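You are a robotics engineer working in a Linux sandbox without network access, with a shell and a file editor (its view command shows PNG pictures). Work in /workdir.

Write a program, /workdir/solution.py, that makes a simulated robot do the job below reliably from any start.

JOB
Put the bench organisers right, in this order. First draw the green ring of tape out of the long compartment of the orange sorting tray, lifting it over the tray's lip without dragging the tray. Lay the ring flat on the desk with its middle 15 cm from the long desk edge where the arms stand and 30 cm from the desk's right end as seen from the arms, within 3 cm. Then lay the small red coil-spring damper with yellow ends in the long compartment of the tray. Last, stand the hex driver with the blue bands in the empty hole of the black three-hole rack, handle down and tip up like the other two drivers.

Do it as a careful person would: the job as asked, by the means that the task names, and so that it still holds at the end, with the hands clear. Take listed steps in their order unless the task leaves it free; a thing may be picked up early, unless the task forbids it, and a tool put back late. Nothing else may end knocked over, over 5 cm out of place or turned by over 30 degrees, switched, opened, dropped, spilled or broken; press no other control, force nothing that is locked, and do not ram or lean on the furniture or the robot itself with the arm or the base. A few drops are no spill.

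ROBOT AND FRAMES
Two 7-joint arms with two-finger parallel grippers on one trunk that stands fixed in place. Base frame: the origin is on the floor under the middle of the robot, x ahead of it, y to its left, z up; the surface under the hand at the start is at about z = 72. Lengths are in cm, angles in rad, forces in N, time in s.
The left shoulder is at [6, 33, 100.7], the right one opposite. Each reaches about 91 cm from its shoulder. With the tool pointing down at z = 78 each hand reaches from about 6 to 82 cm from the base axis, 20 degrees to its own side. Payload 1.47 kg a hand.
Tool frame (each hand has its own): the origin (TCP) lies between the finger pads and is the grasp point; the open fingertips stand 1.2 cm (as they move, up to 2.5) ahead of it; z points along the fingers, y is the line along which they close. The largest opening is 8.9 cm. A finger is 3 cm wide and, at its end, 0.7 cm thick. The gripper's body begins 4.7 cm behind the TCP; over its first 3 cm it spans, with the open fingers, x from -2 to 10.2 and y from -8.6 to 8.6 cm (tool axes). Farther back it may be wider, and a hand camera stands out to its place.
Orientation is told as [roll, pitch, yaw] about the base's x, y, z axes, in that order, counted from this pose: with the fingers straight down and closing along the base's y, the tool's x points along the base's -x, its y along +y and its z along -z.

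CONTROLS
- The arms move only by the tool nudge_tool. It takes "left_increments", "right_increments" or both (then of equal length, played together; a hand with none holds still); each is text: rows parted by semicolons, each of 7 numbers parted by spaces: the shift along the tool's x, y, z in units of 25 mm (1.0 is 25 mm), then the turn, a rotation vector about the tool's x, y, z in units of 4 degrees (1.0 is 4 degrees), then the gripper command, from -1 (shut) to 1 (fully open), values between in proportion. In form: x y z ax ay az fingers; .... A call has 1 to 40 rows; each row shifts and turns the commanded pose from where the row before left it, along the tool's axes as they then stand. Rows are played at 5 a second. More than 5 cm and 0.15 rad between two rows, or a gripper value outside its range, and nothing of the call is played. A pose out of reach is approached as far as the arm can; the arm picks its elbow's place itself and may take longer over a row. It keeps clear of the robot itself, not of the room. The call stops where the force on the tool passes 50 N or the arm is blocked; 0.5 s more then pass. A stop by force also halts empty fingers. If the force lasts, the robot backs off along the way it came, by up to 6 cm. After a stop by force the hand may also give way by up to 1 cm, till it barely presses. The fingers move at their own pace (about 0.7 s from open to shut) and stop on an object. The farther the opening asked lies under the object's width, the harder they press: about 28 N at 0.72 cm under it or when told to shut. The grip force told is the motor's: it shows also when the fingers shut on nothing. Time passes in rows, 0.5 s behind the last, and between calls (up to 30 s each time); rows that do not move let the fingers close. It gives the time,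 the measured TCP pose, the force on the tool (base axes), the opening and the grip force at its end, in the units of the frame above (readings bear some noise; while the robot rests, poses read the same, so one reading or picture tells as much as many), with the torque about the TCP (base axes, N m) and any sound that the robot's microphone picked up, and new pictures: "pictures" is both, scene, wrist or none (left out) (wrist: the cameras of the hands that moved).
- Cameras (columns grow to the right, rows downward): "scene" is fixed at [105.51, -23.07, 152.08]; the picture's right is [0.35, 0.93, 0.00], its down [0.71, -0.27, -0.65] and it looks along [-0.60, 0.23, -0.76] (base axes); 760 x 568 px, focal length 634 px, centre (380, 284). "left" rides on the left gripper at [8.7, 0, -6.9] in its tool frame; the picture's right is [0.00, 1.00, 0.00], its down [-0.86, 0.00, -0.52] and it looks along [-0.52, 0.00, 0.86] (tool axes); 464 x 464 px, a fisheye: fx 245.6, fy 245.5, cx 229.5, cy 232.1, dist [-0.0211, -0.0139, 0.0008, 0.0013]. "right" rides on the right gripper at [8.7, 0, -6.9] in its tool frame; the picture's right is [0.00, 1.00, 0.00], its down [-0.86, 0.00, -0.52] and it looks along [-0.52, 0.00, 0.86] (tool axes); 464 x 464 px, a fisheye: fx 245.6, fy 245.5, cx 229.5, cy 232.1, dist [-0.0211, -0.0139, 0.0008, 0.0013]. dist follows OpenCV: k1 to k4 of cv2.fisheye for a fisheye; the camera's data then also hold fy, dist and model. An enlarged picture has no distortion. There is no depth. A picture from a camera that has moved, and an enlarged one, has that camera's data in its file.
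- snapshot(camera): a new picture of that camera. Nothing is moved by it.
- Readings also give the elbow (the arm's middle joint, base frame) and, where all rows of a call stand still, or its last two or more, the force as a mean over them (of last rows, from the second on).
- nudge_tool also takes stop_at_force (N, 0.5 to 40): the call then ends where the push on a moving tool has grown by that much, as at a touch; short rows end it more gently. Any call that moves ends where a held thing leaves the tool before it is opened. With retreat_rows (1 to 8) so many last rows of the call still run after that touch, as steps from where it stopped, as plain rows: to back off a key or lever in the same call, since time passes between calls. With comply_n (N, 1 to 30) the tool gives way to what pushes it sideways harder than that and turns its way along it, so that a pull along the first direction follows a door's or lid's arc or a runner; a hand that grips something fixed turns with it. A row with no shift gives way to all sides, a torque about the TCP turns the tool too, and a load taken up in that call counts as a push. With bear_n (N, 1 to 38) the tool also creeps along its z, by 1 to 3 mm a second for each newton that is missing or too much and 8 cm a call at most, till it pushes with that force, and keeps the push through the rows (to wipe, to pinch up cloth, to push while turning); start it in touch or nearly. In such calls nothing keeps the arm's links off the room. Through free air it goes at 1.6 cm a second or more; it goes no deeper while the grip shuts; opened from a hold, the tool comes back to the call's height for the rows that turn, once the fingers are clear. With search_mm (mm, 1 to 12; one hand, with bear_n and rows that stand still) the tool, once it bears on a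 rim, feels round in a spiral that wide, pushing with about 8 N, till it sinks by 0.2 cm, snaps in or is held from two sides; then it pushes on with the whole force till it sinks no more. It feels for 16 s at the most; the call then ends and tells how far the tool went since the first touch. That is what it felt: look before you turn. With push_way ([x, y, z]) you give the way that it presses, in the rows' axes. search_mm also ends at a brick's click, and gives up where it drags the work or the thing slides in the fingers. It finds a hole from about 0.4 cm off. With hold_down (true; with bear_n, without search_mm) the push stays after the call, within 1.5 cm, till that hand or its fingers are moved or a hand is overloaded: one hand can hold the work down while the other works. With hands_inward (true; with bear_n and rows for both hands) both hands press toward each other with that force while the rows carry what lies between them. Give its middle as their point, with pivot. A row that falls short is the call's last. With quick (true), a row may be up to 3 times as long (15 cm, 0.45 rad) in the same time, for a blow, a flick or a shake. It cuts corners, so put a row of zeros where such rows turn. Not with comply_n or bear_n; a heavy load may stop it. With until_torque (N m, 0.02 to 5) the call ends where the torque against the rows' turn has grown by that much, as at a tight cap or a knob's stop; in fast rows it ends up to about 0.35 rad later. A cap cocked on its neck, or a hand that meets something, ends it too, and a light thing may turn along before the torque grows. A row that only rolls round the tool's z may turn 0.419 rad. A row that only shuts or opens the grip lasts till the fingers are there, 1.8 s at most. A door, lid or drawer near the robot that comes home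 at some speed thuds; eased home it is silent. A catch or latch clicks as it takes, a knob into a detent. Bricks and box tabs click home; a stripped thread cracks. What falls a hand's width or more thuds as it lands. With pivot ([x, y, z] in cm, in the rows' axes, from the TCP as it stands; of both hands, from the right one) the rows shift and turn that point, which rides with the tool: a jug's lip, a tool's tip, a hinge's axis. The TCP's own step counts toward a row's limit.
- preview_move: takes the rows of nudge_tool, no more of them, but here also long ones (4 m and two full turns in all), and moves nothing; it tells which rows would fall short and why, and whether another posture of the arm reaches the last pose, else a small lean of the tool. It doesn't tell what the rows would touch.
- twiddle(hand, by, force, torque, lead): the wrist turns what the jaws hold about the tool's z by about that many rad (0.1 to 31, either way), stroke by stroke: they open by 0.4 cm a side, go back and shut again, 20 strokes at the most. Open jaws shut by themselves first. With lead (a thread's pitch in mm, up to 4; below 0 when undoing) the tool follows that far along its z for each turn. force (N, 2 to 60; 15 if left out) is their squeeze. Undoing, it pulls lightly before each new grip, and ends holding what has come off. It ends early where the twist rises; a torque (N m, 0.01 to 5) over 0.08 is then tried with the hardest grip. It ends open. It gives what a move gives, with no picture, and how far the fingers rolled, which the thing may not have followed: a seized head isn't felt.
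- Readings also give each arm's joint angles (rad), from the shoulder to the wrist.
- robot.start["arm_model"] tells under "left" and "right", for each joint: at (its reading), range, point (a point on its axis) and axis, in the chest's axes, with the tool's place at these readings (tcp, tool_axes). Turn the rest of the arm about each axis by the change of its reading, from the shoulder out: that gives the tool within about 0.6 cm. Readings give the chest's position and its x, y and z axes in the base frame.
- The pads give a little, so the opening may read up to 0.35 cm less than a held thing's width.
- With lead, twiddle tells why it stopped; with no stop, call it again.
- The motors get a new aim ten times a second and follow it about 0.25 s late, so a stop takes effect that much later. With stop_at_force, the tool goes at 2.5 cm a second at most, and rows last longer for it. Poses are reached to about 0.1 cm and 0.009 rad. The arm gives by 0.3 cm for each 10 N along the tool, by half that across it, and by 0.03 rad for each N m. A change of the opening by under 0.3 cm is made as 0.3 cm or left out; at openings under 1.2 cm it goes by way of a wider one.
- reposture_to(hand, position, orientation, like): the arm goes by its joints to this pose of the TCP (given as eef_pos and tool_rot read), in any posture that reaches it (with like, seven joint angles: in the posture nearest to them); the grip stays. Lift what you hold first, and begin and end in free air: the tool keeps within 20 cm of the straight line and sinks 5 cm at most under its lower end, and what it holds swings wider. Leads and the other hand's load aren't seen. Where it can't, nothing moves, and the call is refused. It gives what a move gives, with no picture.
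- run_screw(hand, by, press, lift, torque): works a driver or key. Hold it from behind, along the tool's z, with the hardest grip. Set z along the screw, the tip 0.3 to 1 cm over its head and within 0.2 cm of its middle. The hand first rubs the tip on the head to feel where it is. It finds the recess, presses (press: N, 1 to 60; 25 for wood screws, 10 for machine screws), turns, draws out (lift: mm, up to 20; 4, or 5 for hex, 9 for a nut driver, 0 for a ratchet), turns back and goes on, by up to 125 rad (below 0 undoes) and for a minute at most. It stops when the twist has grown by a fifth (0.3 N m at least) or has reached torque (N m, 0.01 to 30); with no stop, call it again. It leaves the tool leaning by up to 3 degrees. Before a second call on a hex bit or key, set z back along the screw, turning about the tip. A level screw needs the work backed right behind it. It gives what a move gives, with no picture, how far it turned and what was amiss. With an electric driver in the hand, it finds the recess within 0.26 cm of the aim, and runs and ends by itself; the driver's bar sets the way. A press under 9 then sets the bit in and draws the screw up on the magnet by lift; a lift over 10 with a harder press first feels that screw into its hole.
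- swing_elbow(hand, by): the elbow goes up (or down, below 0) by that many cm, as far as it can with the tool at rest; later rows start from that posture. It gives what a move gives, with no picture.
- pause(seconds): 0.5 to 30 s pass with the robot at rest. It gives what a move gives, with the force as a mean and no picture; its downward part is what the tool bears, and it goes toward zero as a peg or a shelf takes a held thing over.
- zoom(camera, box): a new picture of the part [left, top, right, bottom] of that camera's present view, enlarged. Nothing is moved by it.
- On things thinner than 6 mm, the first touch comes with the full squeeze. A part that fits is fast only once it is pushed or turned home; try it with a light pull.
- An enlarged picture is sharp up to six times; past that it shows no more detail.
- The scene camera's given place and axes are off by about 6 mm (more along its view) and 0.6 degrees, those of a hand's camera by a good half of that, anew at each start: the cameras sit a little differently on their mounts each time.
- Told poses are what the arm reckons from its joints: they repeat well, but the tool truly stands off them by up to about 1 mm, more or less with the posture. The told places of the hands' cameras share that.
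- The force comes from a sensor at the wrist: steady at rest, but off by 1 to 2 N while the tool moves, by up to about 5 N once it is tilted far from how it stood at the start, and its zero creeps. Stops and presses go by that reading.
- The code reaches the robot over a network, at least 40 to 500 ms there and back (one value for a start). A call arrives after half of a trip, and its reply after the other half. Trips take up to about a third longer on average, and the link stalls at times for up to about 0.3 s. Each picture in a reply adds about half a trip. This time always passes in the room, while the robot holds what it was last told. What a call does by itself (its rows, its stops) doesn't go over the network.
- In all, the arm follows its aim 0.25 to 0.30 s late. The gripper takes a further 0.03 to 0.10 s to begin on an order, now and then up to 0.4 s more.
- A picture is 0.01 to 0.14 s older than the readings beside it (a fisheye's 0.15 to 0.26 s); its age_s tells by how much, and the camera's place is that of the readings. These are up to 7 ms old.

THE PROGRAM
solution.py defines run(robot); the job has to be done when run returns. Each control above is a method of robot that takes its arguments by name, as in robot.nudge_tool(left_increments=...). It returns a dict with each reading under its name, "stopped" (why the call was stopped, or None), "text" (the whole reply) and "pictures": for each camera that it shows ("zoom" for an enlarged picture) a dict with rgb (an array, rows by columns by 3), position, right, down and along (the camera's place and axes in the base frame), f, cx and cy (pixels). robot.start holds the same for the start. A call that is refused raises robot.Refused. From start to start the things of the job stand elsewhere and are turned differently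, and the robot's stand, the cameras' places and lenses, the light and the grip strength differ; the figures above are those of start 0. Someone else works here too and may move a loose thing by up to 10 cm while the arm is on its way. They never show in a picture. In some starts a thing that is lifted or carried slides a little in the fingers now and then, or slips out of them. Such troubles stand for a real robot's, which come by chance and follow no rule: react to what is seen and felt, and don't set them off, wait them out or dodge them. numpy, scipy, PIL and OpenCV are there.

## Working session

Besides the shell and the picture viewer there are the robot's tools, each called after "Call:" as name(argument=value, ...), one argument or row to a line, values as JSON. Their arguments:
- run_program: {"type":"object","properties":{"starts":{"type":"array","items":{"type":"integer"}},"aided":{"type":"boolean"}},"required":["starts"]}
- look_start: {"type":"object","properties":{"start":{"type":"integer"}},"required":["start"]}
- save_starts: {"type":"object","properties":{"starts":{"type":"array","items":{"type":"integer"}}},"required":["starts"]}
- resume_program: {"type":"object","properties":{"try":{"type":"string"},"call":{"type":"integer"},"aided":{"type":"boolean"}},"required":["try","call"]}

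Start 0 reads:
t: 0.0
left_eef_pos: [60.28, 17.54, 95.21]
left_tool_rot: [0.0, -0.002, 0.0]
left_ft_force: [0.0, 0.0, 0.0]
left_wrist_torque: [0.0, 0.0, 0.0]
left_width: 8.9
left_finger_force: 0.1
left_joint angles: [-0.478, 0.489, 0.935, 1.649, -0.415, 1.215, -2.594]
left_elbow: [22.6, 36.8, 125.09]
right_eef_pos: [44.71, -31.39, 99.02]
right_tool_rot: [-0.002, 0.0, 0.0]
right_ft_force: [0.0, 0.0, 0.0]
right_wrist_torque: [0.0, 0.0, 0.0]
right_width: 8.9
right_finger_force: 0.0
right_joint angles: [1.264, -0.627, -1.007, 2.241, -0.539, 1.311, -2.634]
right_elbow: [5.69, -48.62, 126.09]
chest position: [0.0, 0.02, 100.71]
chest axes: [[1.0, -0.0002, 0.0], [0.0002, 1.0, 0.0], [0.0, 0.0, 1.0]]
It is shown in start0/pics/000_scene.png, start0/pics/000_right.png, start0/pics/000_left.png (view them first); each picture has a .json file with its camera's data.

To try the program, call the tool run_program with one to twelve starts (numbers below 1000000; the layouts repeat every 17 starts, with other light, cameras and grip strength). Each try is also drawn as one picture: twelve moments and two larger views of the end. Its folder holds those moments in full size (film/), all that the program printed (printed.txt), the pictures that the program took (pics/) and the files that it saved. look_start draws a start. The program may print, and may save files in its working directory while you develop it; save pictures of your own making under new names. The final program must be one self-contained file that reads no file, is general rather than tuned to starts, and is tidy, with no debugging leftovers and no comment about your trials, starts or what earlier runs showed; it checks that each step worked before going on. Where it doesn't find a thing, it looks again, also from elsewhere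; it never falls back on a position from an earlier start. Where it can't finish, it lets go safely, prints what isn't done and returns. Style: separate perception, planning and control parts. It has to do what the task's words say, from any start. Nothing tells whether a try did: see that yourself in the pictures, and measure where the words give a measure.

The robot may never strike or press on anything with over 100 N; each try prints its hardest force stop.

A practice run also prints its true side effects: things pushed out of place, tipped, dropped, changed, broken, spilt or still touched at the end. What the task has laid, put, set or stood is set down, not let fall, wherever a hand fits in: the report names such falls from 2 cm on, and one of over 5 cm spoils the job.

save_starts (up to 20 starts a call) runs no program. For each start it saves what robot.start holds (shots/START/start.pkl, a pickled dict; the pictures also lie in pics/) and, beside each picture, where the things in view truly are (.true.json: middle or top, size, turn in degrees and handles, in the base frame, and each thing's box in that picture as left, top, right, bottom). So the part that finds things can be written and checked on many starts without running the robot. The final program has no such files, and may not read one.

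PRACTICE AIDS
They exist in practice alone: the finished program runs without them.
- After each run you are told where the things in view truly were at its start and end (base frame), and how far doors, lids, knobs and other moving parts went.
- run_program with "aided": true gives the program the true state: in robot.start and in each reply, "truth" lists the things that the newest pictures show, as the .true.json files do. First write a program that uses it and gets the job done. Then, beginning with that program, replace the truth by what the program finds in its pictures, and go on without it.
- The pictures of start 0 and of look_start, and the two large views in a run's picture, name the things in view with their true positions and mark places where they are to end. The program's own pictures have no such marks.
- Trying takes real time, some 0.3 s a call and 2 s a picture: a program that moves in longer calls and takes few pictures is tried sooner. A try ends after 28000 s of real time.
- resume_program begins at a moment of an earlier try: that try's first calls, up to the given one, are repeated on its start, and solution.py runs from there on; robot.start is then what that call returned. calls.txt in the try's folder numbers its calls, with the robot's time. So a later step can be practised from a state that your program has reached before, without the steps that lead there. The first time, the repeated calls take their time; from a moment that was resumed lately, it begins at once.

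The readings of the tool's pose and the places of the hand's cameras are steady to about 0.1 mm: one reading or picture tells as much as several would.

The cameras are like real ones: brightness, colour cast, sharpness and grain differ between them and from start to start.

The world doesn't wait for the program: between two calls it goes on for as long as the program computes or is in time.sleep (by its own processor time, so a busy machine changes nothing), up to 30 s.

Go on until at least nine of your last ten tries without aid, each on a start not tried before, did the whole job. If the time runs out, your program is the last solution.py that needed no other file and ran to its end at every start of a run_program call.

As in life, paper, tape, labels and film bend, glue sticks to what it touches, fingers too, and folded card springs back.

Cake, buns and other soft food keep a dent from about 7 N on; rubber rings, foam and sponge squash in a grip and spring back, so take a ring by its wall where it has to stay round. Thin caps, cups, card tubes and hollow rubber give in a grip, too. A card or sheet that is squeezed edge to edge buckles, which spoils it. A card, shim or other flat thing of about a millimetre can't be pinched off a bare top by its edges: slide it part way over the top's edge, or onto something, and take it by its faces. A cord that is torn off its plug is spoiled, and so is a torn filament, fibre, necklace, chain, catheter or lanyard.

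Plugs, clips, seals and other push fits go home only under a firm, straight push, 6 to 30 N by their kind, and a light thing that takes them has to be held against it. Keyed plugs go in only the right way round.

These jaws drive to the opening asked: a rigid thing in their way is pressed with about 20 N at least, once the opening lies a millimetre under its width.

```bash
cd /workdir; ls -laR . | head -50; cat start0/pics/*.json; nproc; free -g; python3 -V; python3 -c "import cv2, numpy, scipy; print(cv2.__version__, numpy.__version__, scipy.__version__)"; pip list 2>/dev/null
```

```text
.:
total 16
drwxr-xr-x  4 agent agent 4096 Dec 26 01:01 .
drwxr-xr-x 22 root  root  4096 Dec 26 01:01 ..
drwxr-xr-x  2 agent agent 4096 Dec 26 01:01 pics
drwxr-xr-x  3 agent agent 4096 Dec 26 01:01 start0

./pics:
total 8
drwxr-xr-x 2 agent agent 4096 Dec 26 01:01 .
drwxr-xr-x 4 agent agent 4096 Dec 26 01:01 ..

./start0:
total 12
drwxr-xr-x 3 agent agent 4096 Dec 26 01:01 .
drwxr-xr-x 4 agent agent 4096 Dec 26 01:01 ..
drwxr-xr-x 2 agent agent 4096 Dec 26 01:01 pics

./start0/pics:
total 1392
drwxr-xr-x 2 agent agent   4096 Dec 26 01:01 .
drwxr-xr-x 3 agent agent   4096 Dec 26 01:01 ..
-rw-r--r-- 1 agent agent    269 Jan  1  1970 000_left.json
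-rw-r--r-- 1 agent agent 342175 Jan  1  1970 000_left.png
-rw-r--r-- 1 agent agent    270 Jan  1  1970 000_right.json
-rw-r--r-- 1 agent agent 291418 Jan  1  1970 000_right.png
-rw-r--r-- 1 agent agent    195 Jan  1  1970 000_scene.json
-rw-r--r-- 1 agent agent 764363 Jan  1  1970 000_scene.png
{"position": [51.58, 17.61, 102.15], "right": [0.0001, 1.0, 0.0023], "down": [0.8548, -0.0012, 0.5188], "along": [0.5188, 0.002, -0.8548], "f": 245.6, "cx": 229.5, "cy": 232.1, "fy": 245.5, "dist": [-0.0211, -0.0139, 0.0008, 0.0013], "model": "fisheye", "age_s": 0.202}{"position": [36.1, -31.47, 105.96], "right": [-0.0003, 1.0, 0.0008], "down": [0.8556, -0.0002, 0.5176], "along": [0.5176, 0.0008, -0.8556], "f": 245.6, "cx": 229.5, "cy": 232.1, "fy": 245.5, "dist": [-0.0211, -0.0139, 0.0008, 0.0013], "model": "fisheye", "age_s": 0.17}{"position": [105.51, -23.07, 152.08], "right": [0.3549, 0.9349, 0.0], "down": [0.7144, -0.2712, -0.645], "along": [-0.603, 0.2289, -0.7642], "f": 634.1, "cx": 380.0, "cy": 284.0, "age_s": 0.113}2
               total        used        free      shared  buff/cache   available
Mem:               3           0           3           0           0           3
Swap:              0           0           0
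Python 3.13.15
4.12.0 2.3.5 1.16.1
```

View /workdir/start0/pics/000_scene.png

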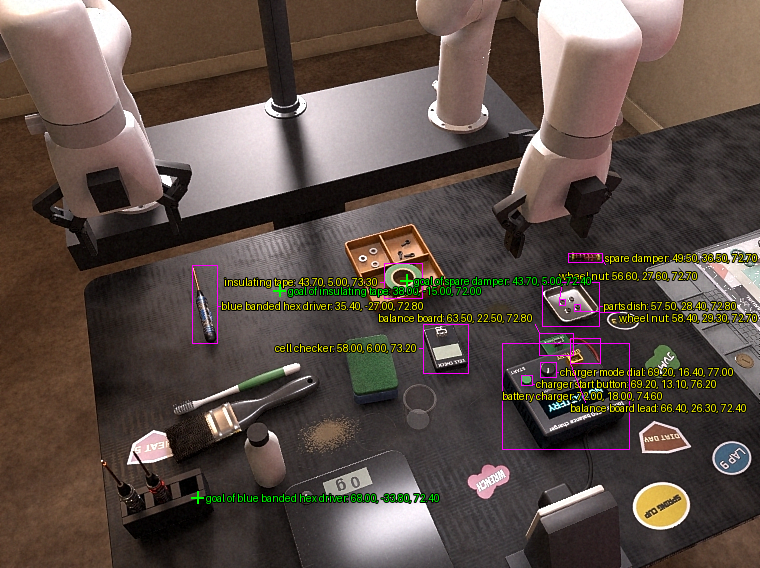

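View /workdir/start0/pics/000_right.png

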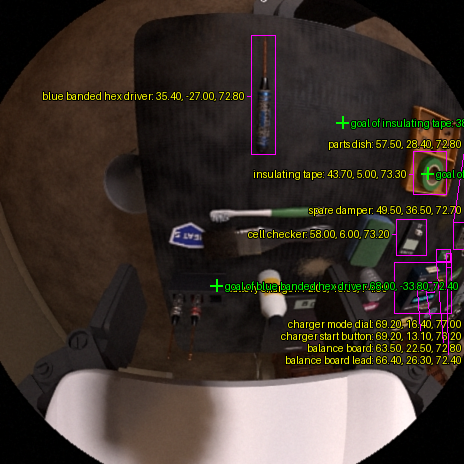

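View /workdir/start0/pics/000_left.png

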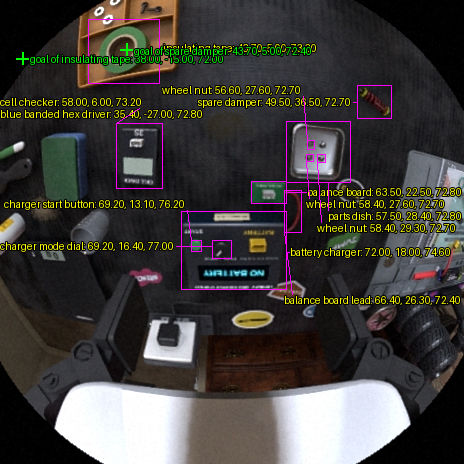

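Call:
save_starts(
  starts=[0,1,2,3,4,5,6,7,8,9,10,11,12,13,14,15,16],
)

```text
shots/0: start.pkl, pics/000_scene.true.json, pics/000_right.true.json, pics/000_left.true.json
shots/1: start.pkl, pics/000_scene.true.json, pics/000_right.true.json, pics/000_left.true.json
shots/2: start.pkl, pics/000_scene.true.json, pics/000_right.true.json, pics/000_left.true.json
shots/3: start.pkl, pics/000_scene.true.json, pics/000_right.true.json, pics/000_left.true.json
shots/4: start.pkl, pics/000_scene.true.json, pics/000_right.true.json, pics/000_left.true.json
shots/5: start.pkl, pics/000_scene.true.json, pics/000_right.true.json, pics/000_left.true.json
shots/6: start.pkl, pics/000_scene.true.json, pics/000_right.true.json, pics/000_left.true.json
shots/7: start.pkl, pics/000_scene.true.json, pics/000_right.true.json, pics/000_left.true.json
shots/8: start.pkl, pics/000_scene.true.json, pics/000_right.true.json, pics/000_left.true.json
shots/9: start.pkl, pics/000_scene.true.json, pics/000_right.true.json, pics/000_left.true.json
shots/10: start.pkl, pics/000_scene.true.json, pics/000_right.true.json, pics/000_left.true.json
shots/11: start.pkl, pics/000_scene.true.json, pics/000_right.true.json, pics/000_left.true.json
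shots/12: start.pkl, pics/000_scene.true.json, pics/000_right.true.json, pics/000_left.true.json
shots/13: start.pkl, pics/000_scene.true.json, pics/000_right.true.json, pics/000_left.true.json
shots/14: start.pkl, pics/000_scene.true.json, pics/000_right.true.json, pics/000_left.true.json
shots/15: start.pkl, pics/000_scene.true.json, pics/000_right.true.json, pics/000_left.true.json
shots/16: start.pkl, pics/000_scene.true.json, pics/000_right.true.json, pics/000_left.true.json
```

View /workdir/shots/0/pics/000_scene.png

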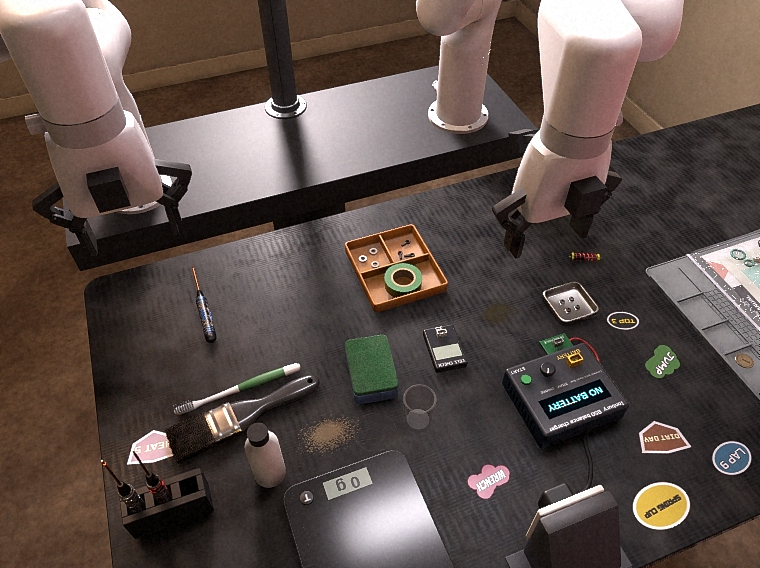

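```bash
cd /workdir; mkdir -p dev view; cat > dev/tile.py <<'E'
import sys,cv2,numpy as np
def tile(ims,cols,out,scale=1,labels=None):
    ims=[cv2.imread(i) if isinstance(i,str) else i for i in ims]
    h=max(i.shape[0] for i in ims); w=max(i.shape[1] for i in ims)
    rows=(len(ims)+cols-1)//cols
    o=np.zeros((rows*h,cols*w,3),np.uint8)
    for k,i in enumerate(ims):
        i=i.copy()
        if i.ndim==2: i=cv2.cvtColor(i,cv2.COLOR_GRAY2BGR)
        if labels: cv2.putText(i,str(labels[k]),(5,20),0,0.6,(0,255,255),2)
        o[k//cols*h:k//cols*h+i.shape[0],k%cols*w:k%cols*w+i.shape[1]]=i
    if scale!=1: o=cv2.resize(o,None,fx=scale,fy=scale,interpolation=cv2.INTER_AREA if scale<1 else cv2.INTER_CUBIC)
    cv2.imwrite(out,o)
E
cd dev; python3 -c "
from tile import *
for j,r in enumerate([range(1,5),range(5,9),range(9,13),range(13,17)]):
    tile([f'../shots/{i}/pics/000_scene.png' for i in r],2,f'../view/sc{j}.jpg',labels=list(r))
"
cd ..; python3 -c "
import json,pickle
for i in range(17):
    th={}
    for c in ['scene','left','right']:
        for t in json.load(open(f'shots/{i}/pics/000_{c}.true.json'))['things']: th[t['name']]=t
    s=pickle.load(open(f'shots/{i}/start.pkl','rb'))
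    print(i, s['left_eef_pos'],s['right_eef_pos'],s['chest position'],s['pictures']['scene']['position'])
    for n in th:
        if any(k in n for k in ['tape','desk','damper','tray','driver','rack']):
            t=th[n]; print('    ',n,t.get('centre',t.get('top')),t['size'],t['yaw'],t.get('tilt'))
"
```

```text
0 [60.28, 17.54, 95.21] [44.71, -31.39, 99.02] [0.0, 0.02, 100.71] [105.51 -23.07 152.08]
     insulating tape [43.7, 5.0, 73.3] [6.2, 6.2, 1.9] -90.0 0
     desk front [37.0, 33.0, 72.0] [132.0, 25.0] -90.0 None
     spare damper [49.5, 36.5, 72.7] [5.6, 1.4, 1.4] -115.0 0
     sorting tray [43.7, 5.0, 72.4] [11.6, 6.4] -90.0 None
     blue banded hex driver [35.4, -27.0, 72.8] [1.6, 1.6, 16.8] -90.0 90
     left rack hole [68.0, -33.8, 72.4] [2.1, 2.1] -90.0 None
1 [62.3, 13.63, 95.37] [48.77, -40.47, 100.89] [0.01, 0.0, 100.71] [108.48 -20.27 134.7 ]
     insulating tape [43.7, 10.0, 73.3] [6.2, 6.2, 1.9] -90.0 0
     desk front [37.0, 38.0, 72.0] [132.0, 25.0] -90.0 None
     spare damper [25.4, 7.7, 72.7] [5.6, 1.4, 1.4] -61.0 0
     sorting tray [43.7, 10.0, 72.4] [11.6, 6.4] -90.0 None
     blue banded hex driver [35.4, -22.0, 72.8] [1.6, 1.6, 16.8] -90.0 90
     left rack hole [68.0, -28.8, 72.4] [2.1, 2.1] -90.0 None
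2 [46.65, 18.13, 96.38] [42.07, -19.38, 101.57] [-0.01, -0.0, 100.71] [110.82  -4.29 155.18]
     insulating tape [43.7, 10.0, 73.3] [6.2, 6.2, 1.9] -90.0 0
     desk front [37.0, 38.0, 72.0] [132.0, 25.0] -90.0 None
     spare damper [37.1, 52.1, 72.7] [5.6, 1.4, 1.4] -93.0 0
     sorting tray [40.0, 10.0, 73.1] [13.0, 15.0, 2.2] -90.0 0
     blue banded hex driver [35.4, -22.0, 72.8] [1.6, 1.6, 16.8] -90.0 90
     left rack hole [68.0, -28.8, 72.4] [2.1, 2.1] -90.0 None
3 [41.22, 21.01, 103.39] [52.96, -18.11, 93.6] [-0.01, 0.01, 100.7] [103.96  28.94 141.76]
     insulating tape [43.7, 15.0, 73.3] [6.2, 6.2, 1.9] -90.0 0
     desk front [37.0, 43.0, 72.0] [132.0, 25.0] -90.0 None
     spare damper [32.5, 28.2, 72.7] [5.6, 1.4, 1.4] 178.0 0
     sorting tray [43.7, 15.0, 72.4] [11.6, 6.4] -90.0 None
     blue banded hex driver [35.4, -17.0, 72.8] [1.6, 1.6, 16.8] -90.0 90
     left rack hole [68.0, -23.8, 72.4] [2.1, 2.1] -90.0 None
     red banded hex driver [68.0, -27.0, 80.8] [1.6, 1.6, 16.8] -90.0 0
     silver banded hex driver [68.0, -30.2, 80.8] [1.6, 1.6, 16.8] -90.0 0
     driver rack [68.0, -27.0, 74.5] [10.0, 4.0, 5.0] -90.0 0
4 [52.2, 14.6, 94.36] [43.05, -16.96, 103.72] [-0.02, 0.01, 100.69] [ 89.95 -46.15 143.15]
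     insulating tape [38.7, 10.0, 73.3] [6.2, 6.2, 1.9] -90.0 0
     desk front [32.0, 38.0, 72.0] [132.0, 25.0] -90.0 None
     spare damper [41.0, 36.1, 72.7] [5.6, 1.4, 1.4] -95.0 0
     sorting tray [35.0, 10.0, 73.1] [13.0, 15.0, 2.2] -90.0 0
     blue banded hex driver [30.4, -22.0, 72.8] [1.6, 1.6, 16.8] -90.0 90
     left rack hole [63.0, -28.8, 72.4] [2.1, 2.1] -90.0 None
5 [59.91, 24.76, 96.45] [43.17, -16.67, 103.45] [-0.01, 0.03, 100.7] [ 87.13 -26.89 156.74]
     insulating tape [43.7, 15.0, 73.3] [6.2, 6.2, 1.9] -90.0 0
     desk front [37.0, 43.0, 72.0] [132.0, 25.0] -90.0 None
     spare damper [42.1, 28.4, 72.7] [5.6, 1.4, 1.4] 107.0 0
     sorting tray [43.7, 15.0, 72.4] [11.6, 6.4] -90.0 None
     blue banded hex driver [35.4, -17.0, 72.8] [1.6, 1.6, 16.8] -90.0 90
     left rack hole [68.0, -23.8, 72.4] [2.1, 2.1] -90.0 None
6 [53.84, 13.83, 94.21] [54.42, -34.24, 98.18] [0.01, 0.04, 100.71] [100.65  24.55 139.11]
     insulating tape [38.7, 10.0, 73.3] [6.2, 6.2, 1.9] -90.0 0
     desk front [32.0, 38.0, 72.0] [132.0, 25.0] -90.0 None
     spare damper [40.3, 25.9, 72.7] [5.6, 1.4, 1.4] 19.0 0
     sorting tray [38.7, 10.0, 72.4] [11.6, 6.4] -90.0 None
     blue banded hex driver [30.4, -22.0, 72.8] [1.6, 1.6, 16.8] -90.0 90
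     left rack hole [63.0, -28.8, 72.4] [2.1, 2.1] -90.0 None
     silver banded hex driver [63.0, -35.2, 80.8] [1.6, 1.6, 16.8] -90.0 0
     red banded hex driver [63.0, -32.0, 80.8] [1.6, 1.6, 16.8] -90.0 0
     driver rack [63.0, -32.0, 74.5] [10.0, 4.0, 5.0] -90.0 0
7 [55.2, 31.34, 93.97] [53.27, -13.77, 95.66] [-0.0, 0.01, 100.69] [136.7  -13.51 156.13]
     insulating tape [38.7, 15.0, 73.3] [6.2, 6.2, 1.9] -90.0 0
     desk front [32.0, 43.0, 72.0] [132.0, 25.0] -90.0 None
     spare damper [35.3, 28.8, 72.7] [5.6, 1.4, 1.4] 136.0 0
     sorting tray [38.7, 15.0, 72.4] [11.6, 6.4] -90.0 None
     blue banded hex driver [30.4, -17.0, 72.8] [1.6, 1.6, 16.8] -90.0 90
     left rack hole [63.0, -23.8, 72.4] [2.1, 2.1] -90.0 None
8 [60.7, 19.31, 97.5] [43.38, -16.1, 104.04] [0.01, -0.01, 100.69] [105.01  33.56 134.74]
     insulating tape [38.7, 10.0, 73.3] [6.2, 6.2, 1.9] -90.0 0
     desk front [32.0, 38.0, 72.0] [132.0, 25.0] -90.0 None
     spare damper [27.5, 29.6, 72.7] [5.6, 1.4, 1.4] 133.0 0
     sorting tray [38.7, 10.0, 72.4] [11.6, 6.4] -90.0 None
     blue banded hex driver [30.4, -22.0, 72.8] [1.6, 1.6, 16.8] -90.0 90
     left rack hole [63.0, -28.8, 72.4] [2.1, 2.1] -90.0 None
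9 [45.58, 7.91, 101.33] [40.96, -21.53, 104.37] [-0.0, 0.01, 100.69] [114.71  58.63 159.62]
     insulating tape [38.7, 10.0, 73.3] [6.2, 6.2, 1.9] -90.0 0
     desk front [32.0, 38.0, 72.0] [132.0, 25.0] -90.0 None
     spare damper [30.1, 23.1, 72.7] [5.6, 1.4, 1.4] -154.0 0
     sorting tray [35.0, 10.0, 73.1] [13.0, 15.0, 2.2] -90.0 0
     blue banded hex driver [30.4, -22.0, 72.8] [1.6, 1.6, 16.8] -90.0 90
     left rack hole [63.0, -28.8, 72.4] [2.1, 2.1] -90.0 None
10 [55.26, 3.44, 98.89] [36.7, -32.51, 96.68] [0.0, -0.02, 100.69] [107.96  24.72 144.59]
     insulating tape [38.7, 0.0, 73.3] [6.2, 6.2, 1.9] -90.0 0
     desk front [32.0, 28.0, 72.0] [132.0, 25.0] -90.0 None
     spare damper [23.6, 32.3, 72.7] [5.6, 1.4, 1.4] -74.0 0
     sorting tray [38.7, 0.0, 72.4] [11.6, 6.4] -90.0 None
     blue banded hex driver [30.4, -32.0, 72.8] [1.6, 1.6, 16.8] -90.0 90
     left rack hole [63.0, -38.8, 72.4] [2.1, 2.1] -90.0 None
11 [47.36, 31.58, 104.26] [50.59, -19.12, 96.22] [0.01, -0.0, 100.69] [114.56  -7.06 140.46]
     insulating tape [43.7, 15.0, 73.3] [6.2, 6.2, 1.9] -90.0 0
     desk front [37.0, 43.0, 72.0] [132.0, 25.0] -90.0 None
     spare damper [32.9, 43.8, 72.7] [5.6, 1.4, 1.4] -44.0 0
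     sorting tray [43.7, 15.0, 72.4] [11.6, 6.4] -90.0 None
     blue banded hex driver [35.4, -17.0, 72.8] [1.6, 1.6, 16.8] -90.0 90
     left rack hole [68.0, -23.8, 72.4] [2.1, 2.1] -90.0 None
     red banded hex driver [68.0, -27.0, 80.8] [1.6, 1.6, 16.8] -90.0 0
     silver banded hex driver [68.0, -30.2, 80.8] [1.6, 1.6, 16.8] -90.0 0
     driver rack [68.0, -27.0, 74.5] [10.0, 4.0, 5.0] -90.0 0
12 [46.76, 25.76, 97.59] [58.75, -20.97, 95.63] [0.01, 0.02, 100.69] [104.09  29.   144.31]
     insulating tape [38.7, 15.0, 73.3] [6.2, 6.2, 1.9] -90.0 0
     desk front [32.0, 43.0, 72.0] [132.0, 25.0] -90.0 None
     spare damper [23.7, 41.2, 72.7] [5.6, 1.4, 1.4] -141.0 0
     sorting tray [38.7, 15.0, 72.4] [11.6, 6.4] -90.0 None
     blue banded hex driver [30.4, -17.0, 72.8] [1.6, 1.6, 16.8] -90.0 90
     left rack hole [63.0, -23.8, 72.4] [2.1, 2.1] -90.0 None
     red banded hex driver [63.0, -27.0, 80.8] [1.6, 1.6, 16.8] -90.0 0
     silver banded hex driver [63.0, -30.2, 80.8] [1.6, 1.6, 16.8] -90.0 0
     driver rack [63.0, -27.0, 74.5] [10.0, 4.0, 5.0] -90.0 0
13 [52.43, 12.35, 93.72] [54.92, -37.83, 95.04] [-0.01, -0.0, 100.69] [ 83.27 -15.95 163.24]
     insulating tape [38.7, 5.0, 73.3] [6.2, 6.2, 1.9] -90.0 0
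     desk front [32.0, 33.0, 72.0] [132.0, 25.0] -90.0 None
     spare damper [23.5, 21.6, 72.7] [5.6, 1.4, 1.4] 67.0 0
     sorting tray [38.7, 5.0, 72.4] [11.6, 6.4] -90.0 None
     blue banded hex driver [30.4, -27.0, 72.8] [1.6, 1.6, 16.8] -90.0 90
     left rack hole [63.0, -33.8, 72.4] [2.1, 2.1] -90.0 None
     red banded hex driver [63.0, -37.0, 80.8] [1.6, 1.6, 16.8] -90.0 0
     silver banded hex driver [63.0, -40.2, 80.8] [1.6, 1.6, 16.8] -90.0 0
     driver rack [63.0, -37.0, 74.5] [10.0, 4.0, 5.0] -90.0 0
14 [42.54, 18.17, 102.77] [44.61, -12.36, 101.61] [-0.01, -0.01, 100.7] [160.01  24.12 157.67]
     insulating tape [69.8, 15.1, 73.3] [6.2, 6.2, 1.9] -135.0 0
     desk front [84.8, 39.6, 72.0] [132.0, 25.0] -135.0 None
     spare damper [74.4, 43.2, 72.7] [5.6, 1.4, 1.4] -59.0 0
     sorting tray [69.8, 15.1, 72.4] [11.6, 6.4] -135.0 None
     blue banded hex driver [41.3, -1.7, 72.8] [1.6, 1.6, 16.8] -135.0 90
     left rack hole [59.5, -29.5, 72.4] [2.1, 2.1] -135.0 None
     red banded hex driver [57.3, -31.8, 80.8] [1.6, 1.6, 16.8] -135.0 0
     silver banded hex driver [55.0, -34.1, 80.8] [1.6, 1.6, 16.8] -135.0 0
     driver rack [57.3, -31.8, 74.5] [10.0, 4.0, 5.0] -135.0 0
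15 [58.05, 18.71, 94.56] [58.16, -25.35, 98.19] [0.02, 0.0, 100.71] [ 12.58  75.95 129.85]
     insulating tape [38.7, 15.0, 73.3] [6.2, 6.2, 1.9] -90.0 0
     desk front [32.0, 43.0, 72.0] [132.0, 25.0] -90.0 None
     spare damper [38.7, 29.7, 72.7] [5.6, 1.4, 1.4] 169.0 0
     sorting tray [38.7, 15.0, 72.4] [11.6, 6.4] -90.0 None
     blue banded hex driver [30.4, -17.0, 72.8] [1.6, 1.6, 16.8] -90.0 90
     left rack hole [63.0, -23.8, 72.4] [2.1, 2.1] -90.0 None
     red banded hex driver [63.0, -27.0, 80.8] [1.6, 1.6, 16.8] -90.0 0
     silver banded hex driver [63.0, -30.2, 80.8] [1.6, 1.6, 16.8] -90.0 0
     driver rack [63.0, -27.0, 74.5] [10.0, 4.0, 5.0] -90.0 0
16 [50.24, 19.0, 93.8] [42.1, -19.18, 101.08] [0.01, -0.01, 100.71] [112.12  43.08 140.8 ]
     insulating tape [38.7, 10.0, 73.3] [6.2, 6.2, 1.9] -90.0 0
     desk front [32.0, 38.0, 72.0] [132.0, 25.0] -90.0 None
     spare damper [37.6, 52.3, 72.7] [5.6, 1.4, 1.4] -162.0 0
     sorting tray [38.7, 10.0, 72.4] [11.6, 6.4] -90.0 None
     blue banded hex driver [30.4, -22.0, 72.8] [1.6, 1.6, 16.8] -90.0 90
     left rack hole [63.0, -28.8, 72.4] [2.1, 2.1] -90.0 None
```

View /workdir/view/sc0.jpg

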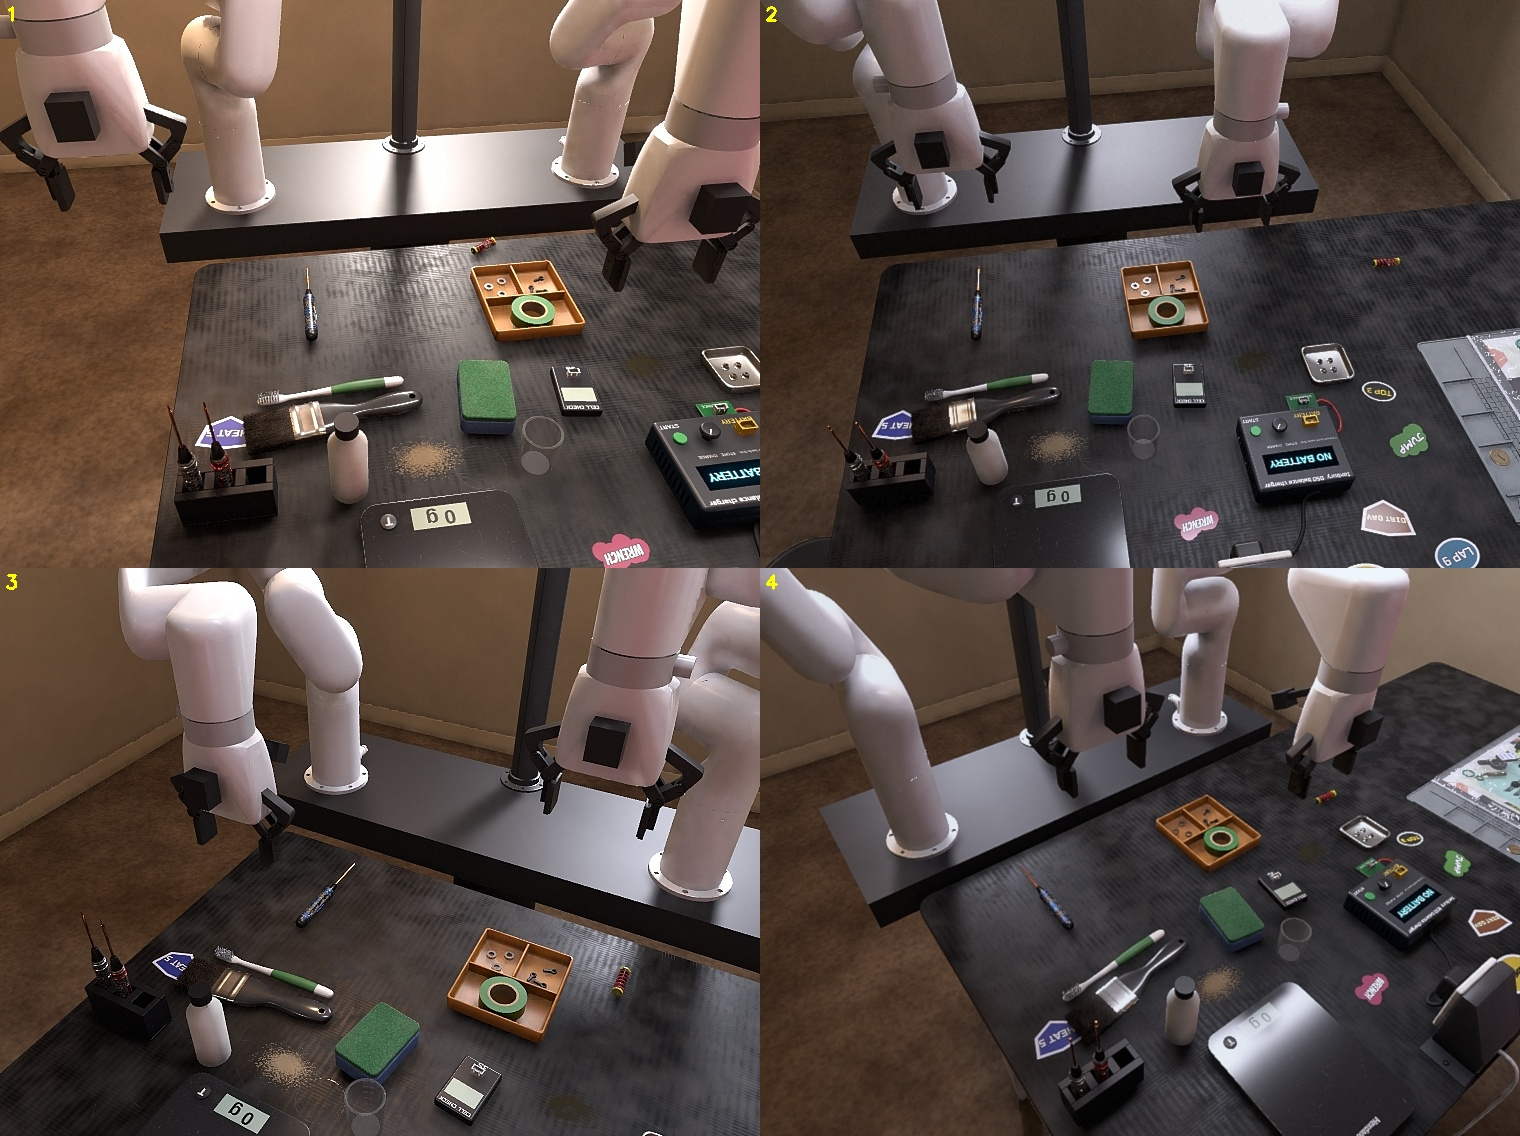

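View /workdir/view/sc1.jpg

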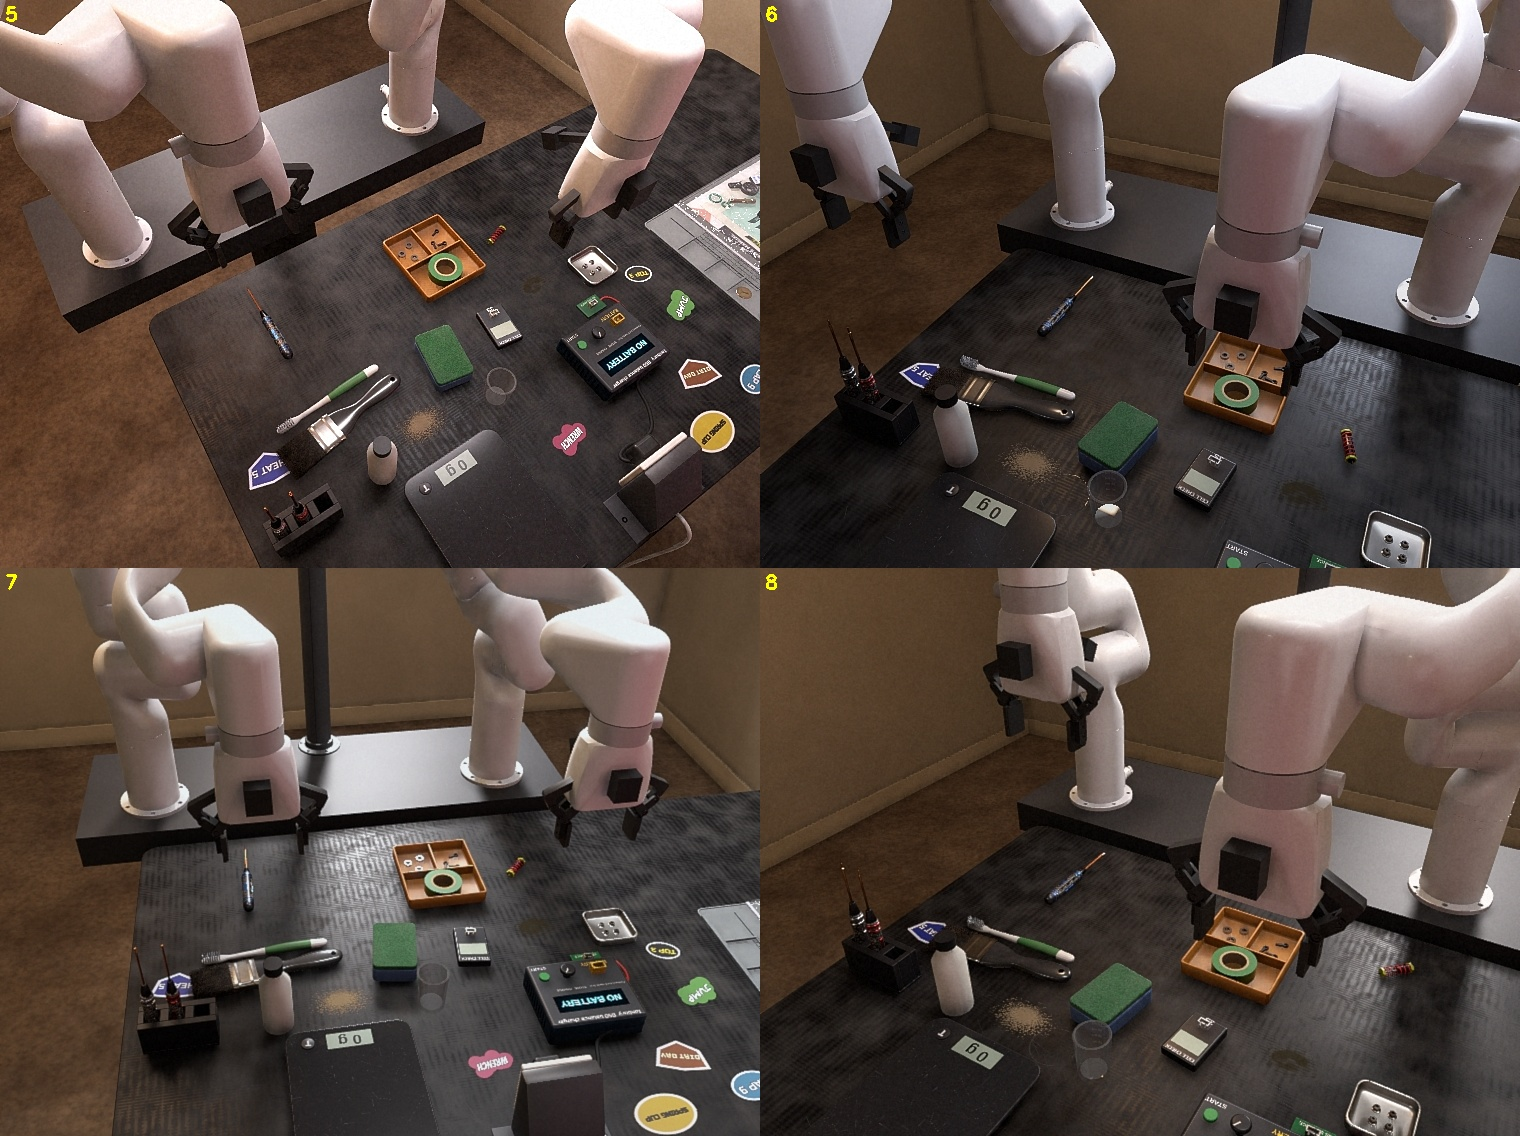

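View /workdir/view/sc2.jpg

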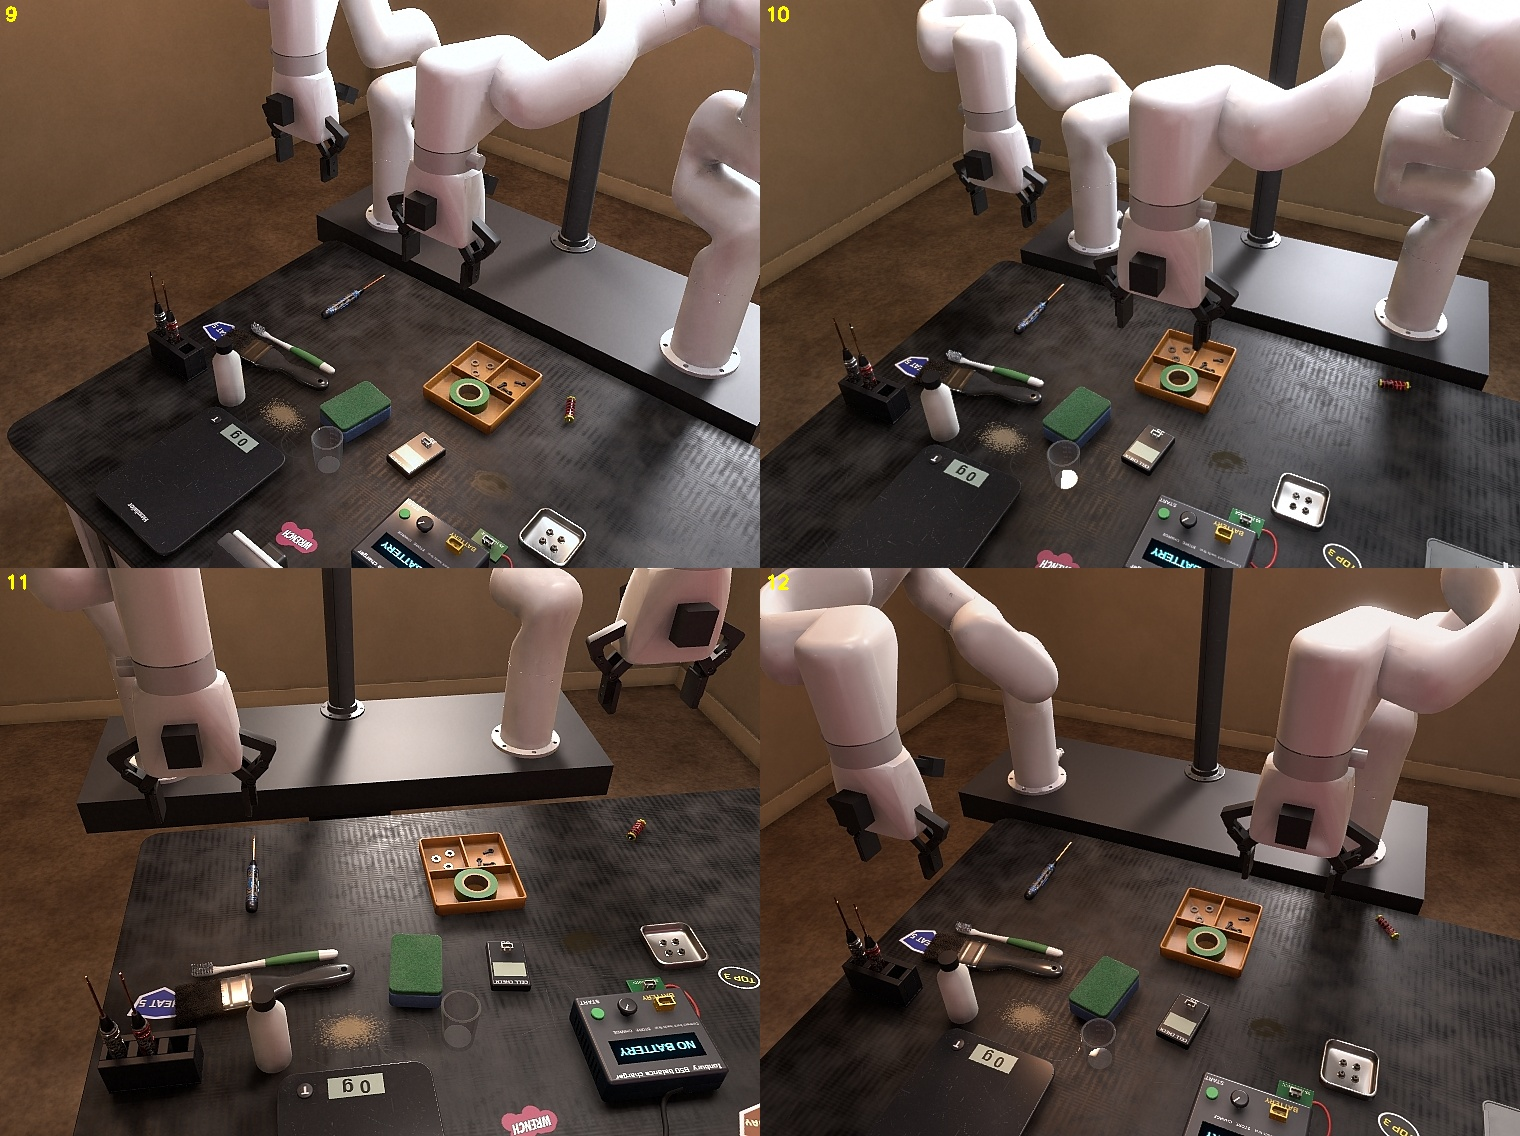

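View /workdir/view/sc3.jpg

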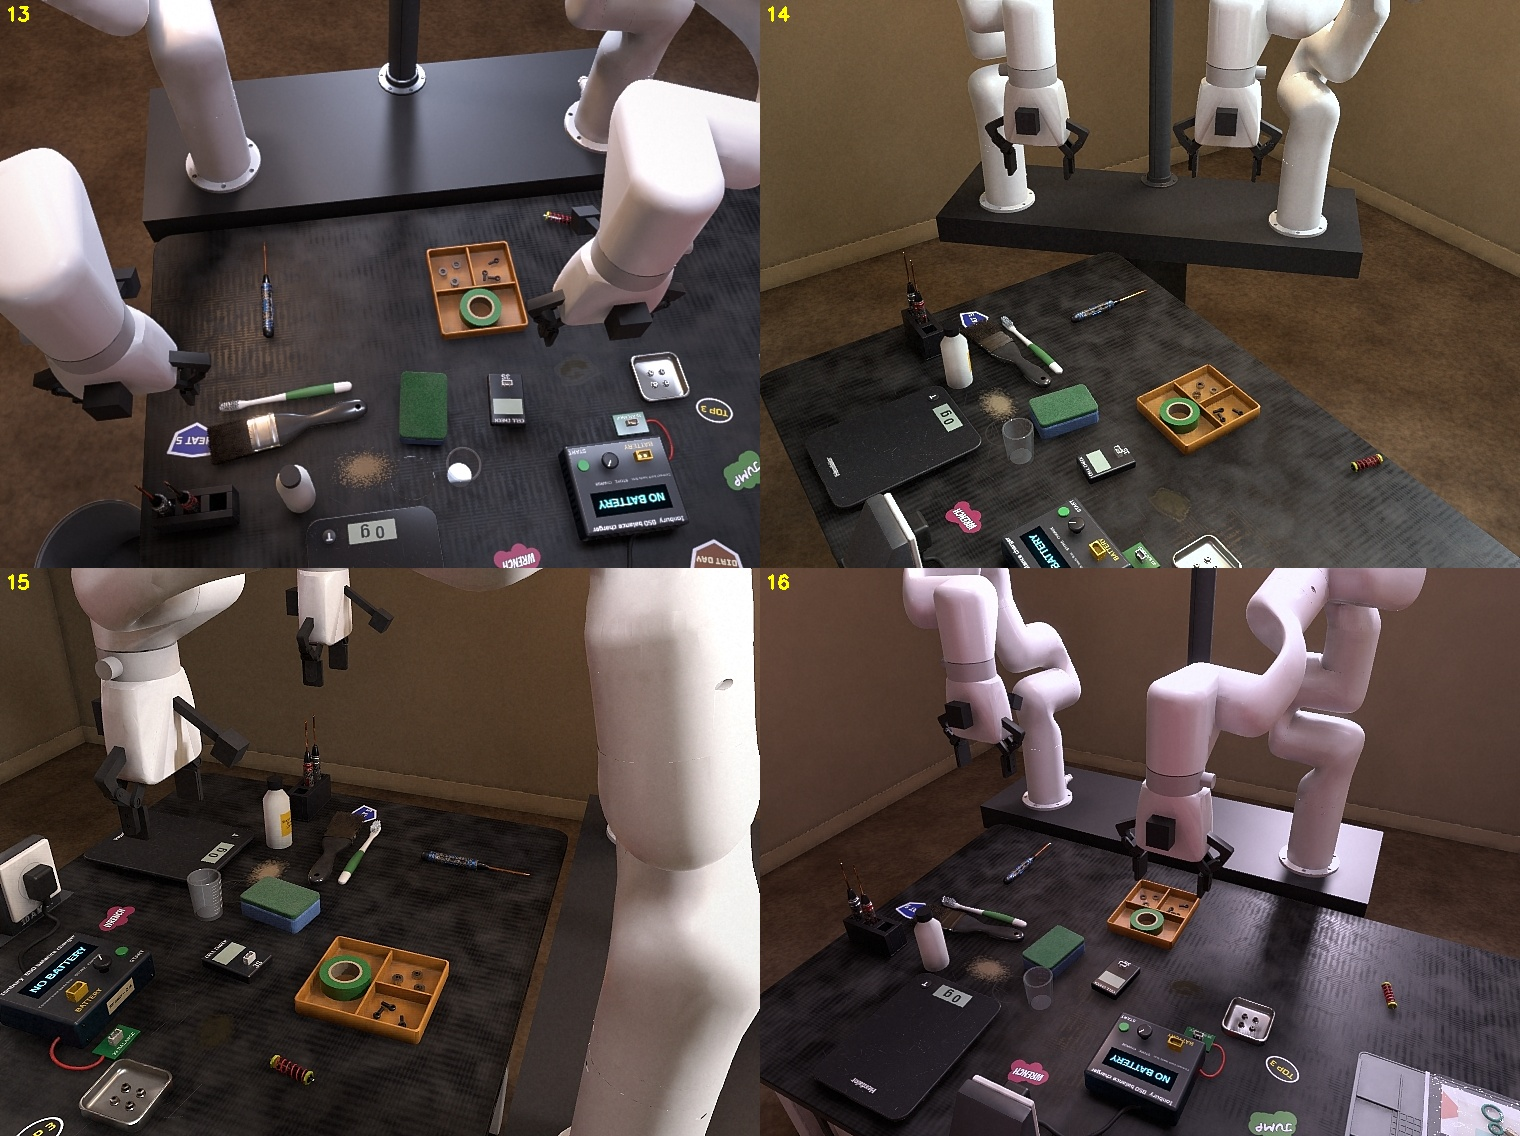

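```bash
cd /workdir
cat > solution.py <<'E'
import numpy as np, pickle, cv2
from scipy.spatial.transform import Rotation as Rot
R0=np.diag([-1.,1,-1])
def rot(rpy): return Rot.from_euler('xyz',rpy).as_matrix()@R0
class A:
    def __init__(s,robot): s.r=robot; s.last=robot.start; s.g={'left':1,'right':1}
    def pose(s,h): return np.array(s.last[h+'_eef_pos']),rot(s.last[h+'_tool_rot'])
    def move(s,h,p,R,g=None,step=3.,**kw):
        if g is not None: s.g[h]=g
        p0,Ra=s.pose(h); p=np.array(p,float)
        rv=Rot.from_matrix(Ra.T@R).as_rotvec()
        n=max(1,int(np.ceil(max(np.linalg.norm(p-p0)/step,np.linalg.norm(rv)/0.12))))
        rows=[]
        for i in range(n):
            Ri=Ra@Rot.from_rotvec(rv*i/n).as_matrix()
            rows.append(' '.join('%.5f'%v for v in [*(Ri.T@(p-p0)/n/2.5),*(np.degrees(rv/n)/4),s.g[h]]))
        s.last=s.r.nudge_tool(**{h+'_increments':';'.join(rows)},**kw)
        print(h,p,'->',s.last[h+'_eef_pos'],s.last[h+'_tool_rot'],s.last[h+'_joint angles'],s.last['stopped'],s.last[h+'_width'],s.last[h+'_ft_force'],s.last['t'])
        return s.last
def run(robot):
    a=A(robot)
    r=a.move('left',[35,50,100],rot([0,0,0]))
    print(r['text']); print(r.keys())
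    a.move('right',[40,-27,100],rot([0,0,0]),pictures='both')
    r=a.move('right',[38,-27,86],rot([0,0,0]),pictures='wrist')
    z=robot.zoom(camera='right',box=[130,30,330,230]); print(z['text']); print({k:(v if k!='rgb' else v.shape) for k,v in z['pictures']['zoom'].items()})
    a.move('right',[45,5,90],rot([0,0,0]),pictures='wrist')
    z=robot.zoom(camera='right',box=[130,80,330,280])
    a.move('right',[45,-10,100],rot([0,0,0]))
    a.move('right',[70,-34,100],rot([0,0,0]),pictures='wrist')
    z=robot.zoom(camera='right',box=[150,100,310,260])
    a.move('left',[50,36,86],rot([0,0,0]),pictures='wrist')
    z=robot.zoom(camera='left',box=[150,140,310,300])
    a.move('left',[35,50,100],rot([0,0,0]))
    a.move('right',[42,-15,90],rot([0,0,0]))
    a.move('right',[42,-15,80],rot([0,0,0.36]),pictures='scene')
    for g in [1,0.4,-0.2,-0.64,-1]:
        a.move('right',[42,-15,80],rot([0,0,0.36]),g=g)
        z=robot.zoom(camera='scene',box=[200,140,420,305])
        r=a.move('right',[42,-15,72.5],rot([0,0,0.36]),g=g,step=.3,stop_at_force=4) if 0 else a.move('right',[42,-15,76],rot([0,0,0.36]))
        r=a.move('right',[42,-15,72.5],rot([0,0,0.36]),g=g,step=.15,stop_at_force=4); print(r['text'])
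        r=a.move('right',*a.pose('right'))
        a.move('right',[42,-15,80],rot([0,0,0.36]))
    a.move('right',[42,-15,80],rot([0,0,0.36-1.57]),g=-0.64)
    z=robot.zoom(camera='scene',box=[200,140,420,305])
    print(robot.preview_move(right_increments='0 0 -4 0 0 0 1; -30 0 0 0 0 0 1'))
E
```

```text
(no output)
```

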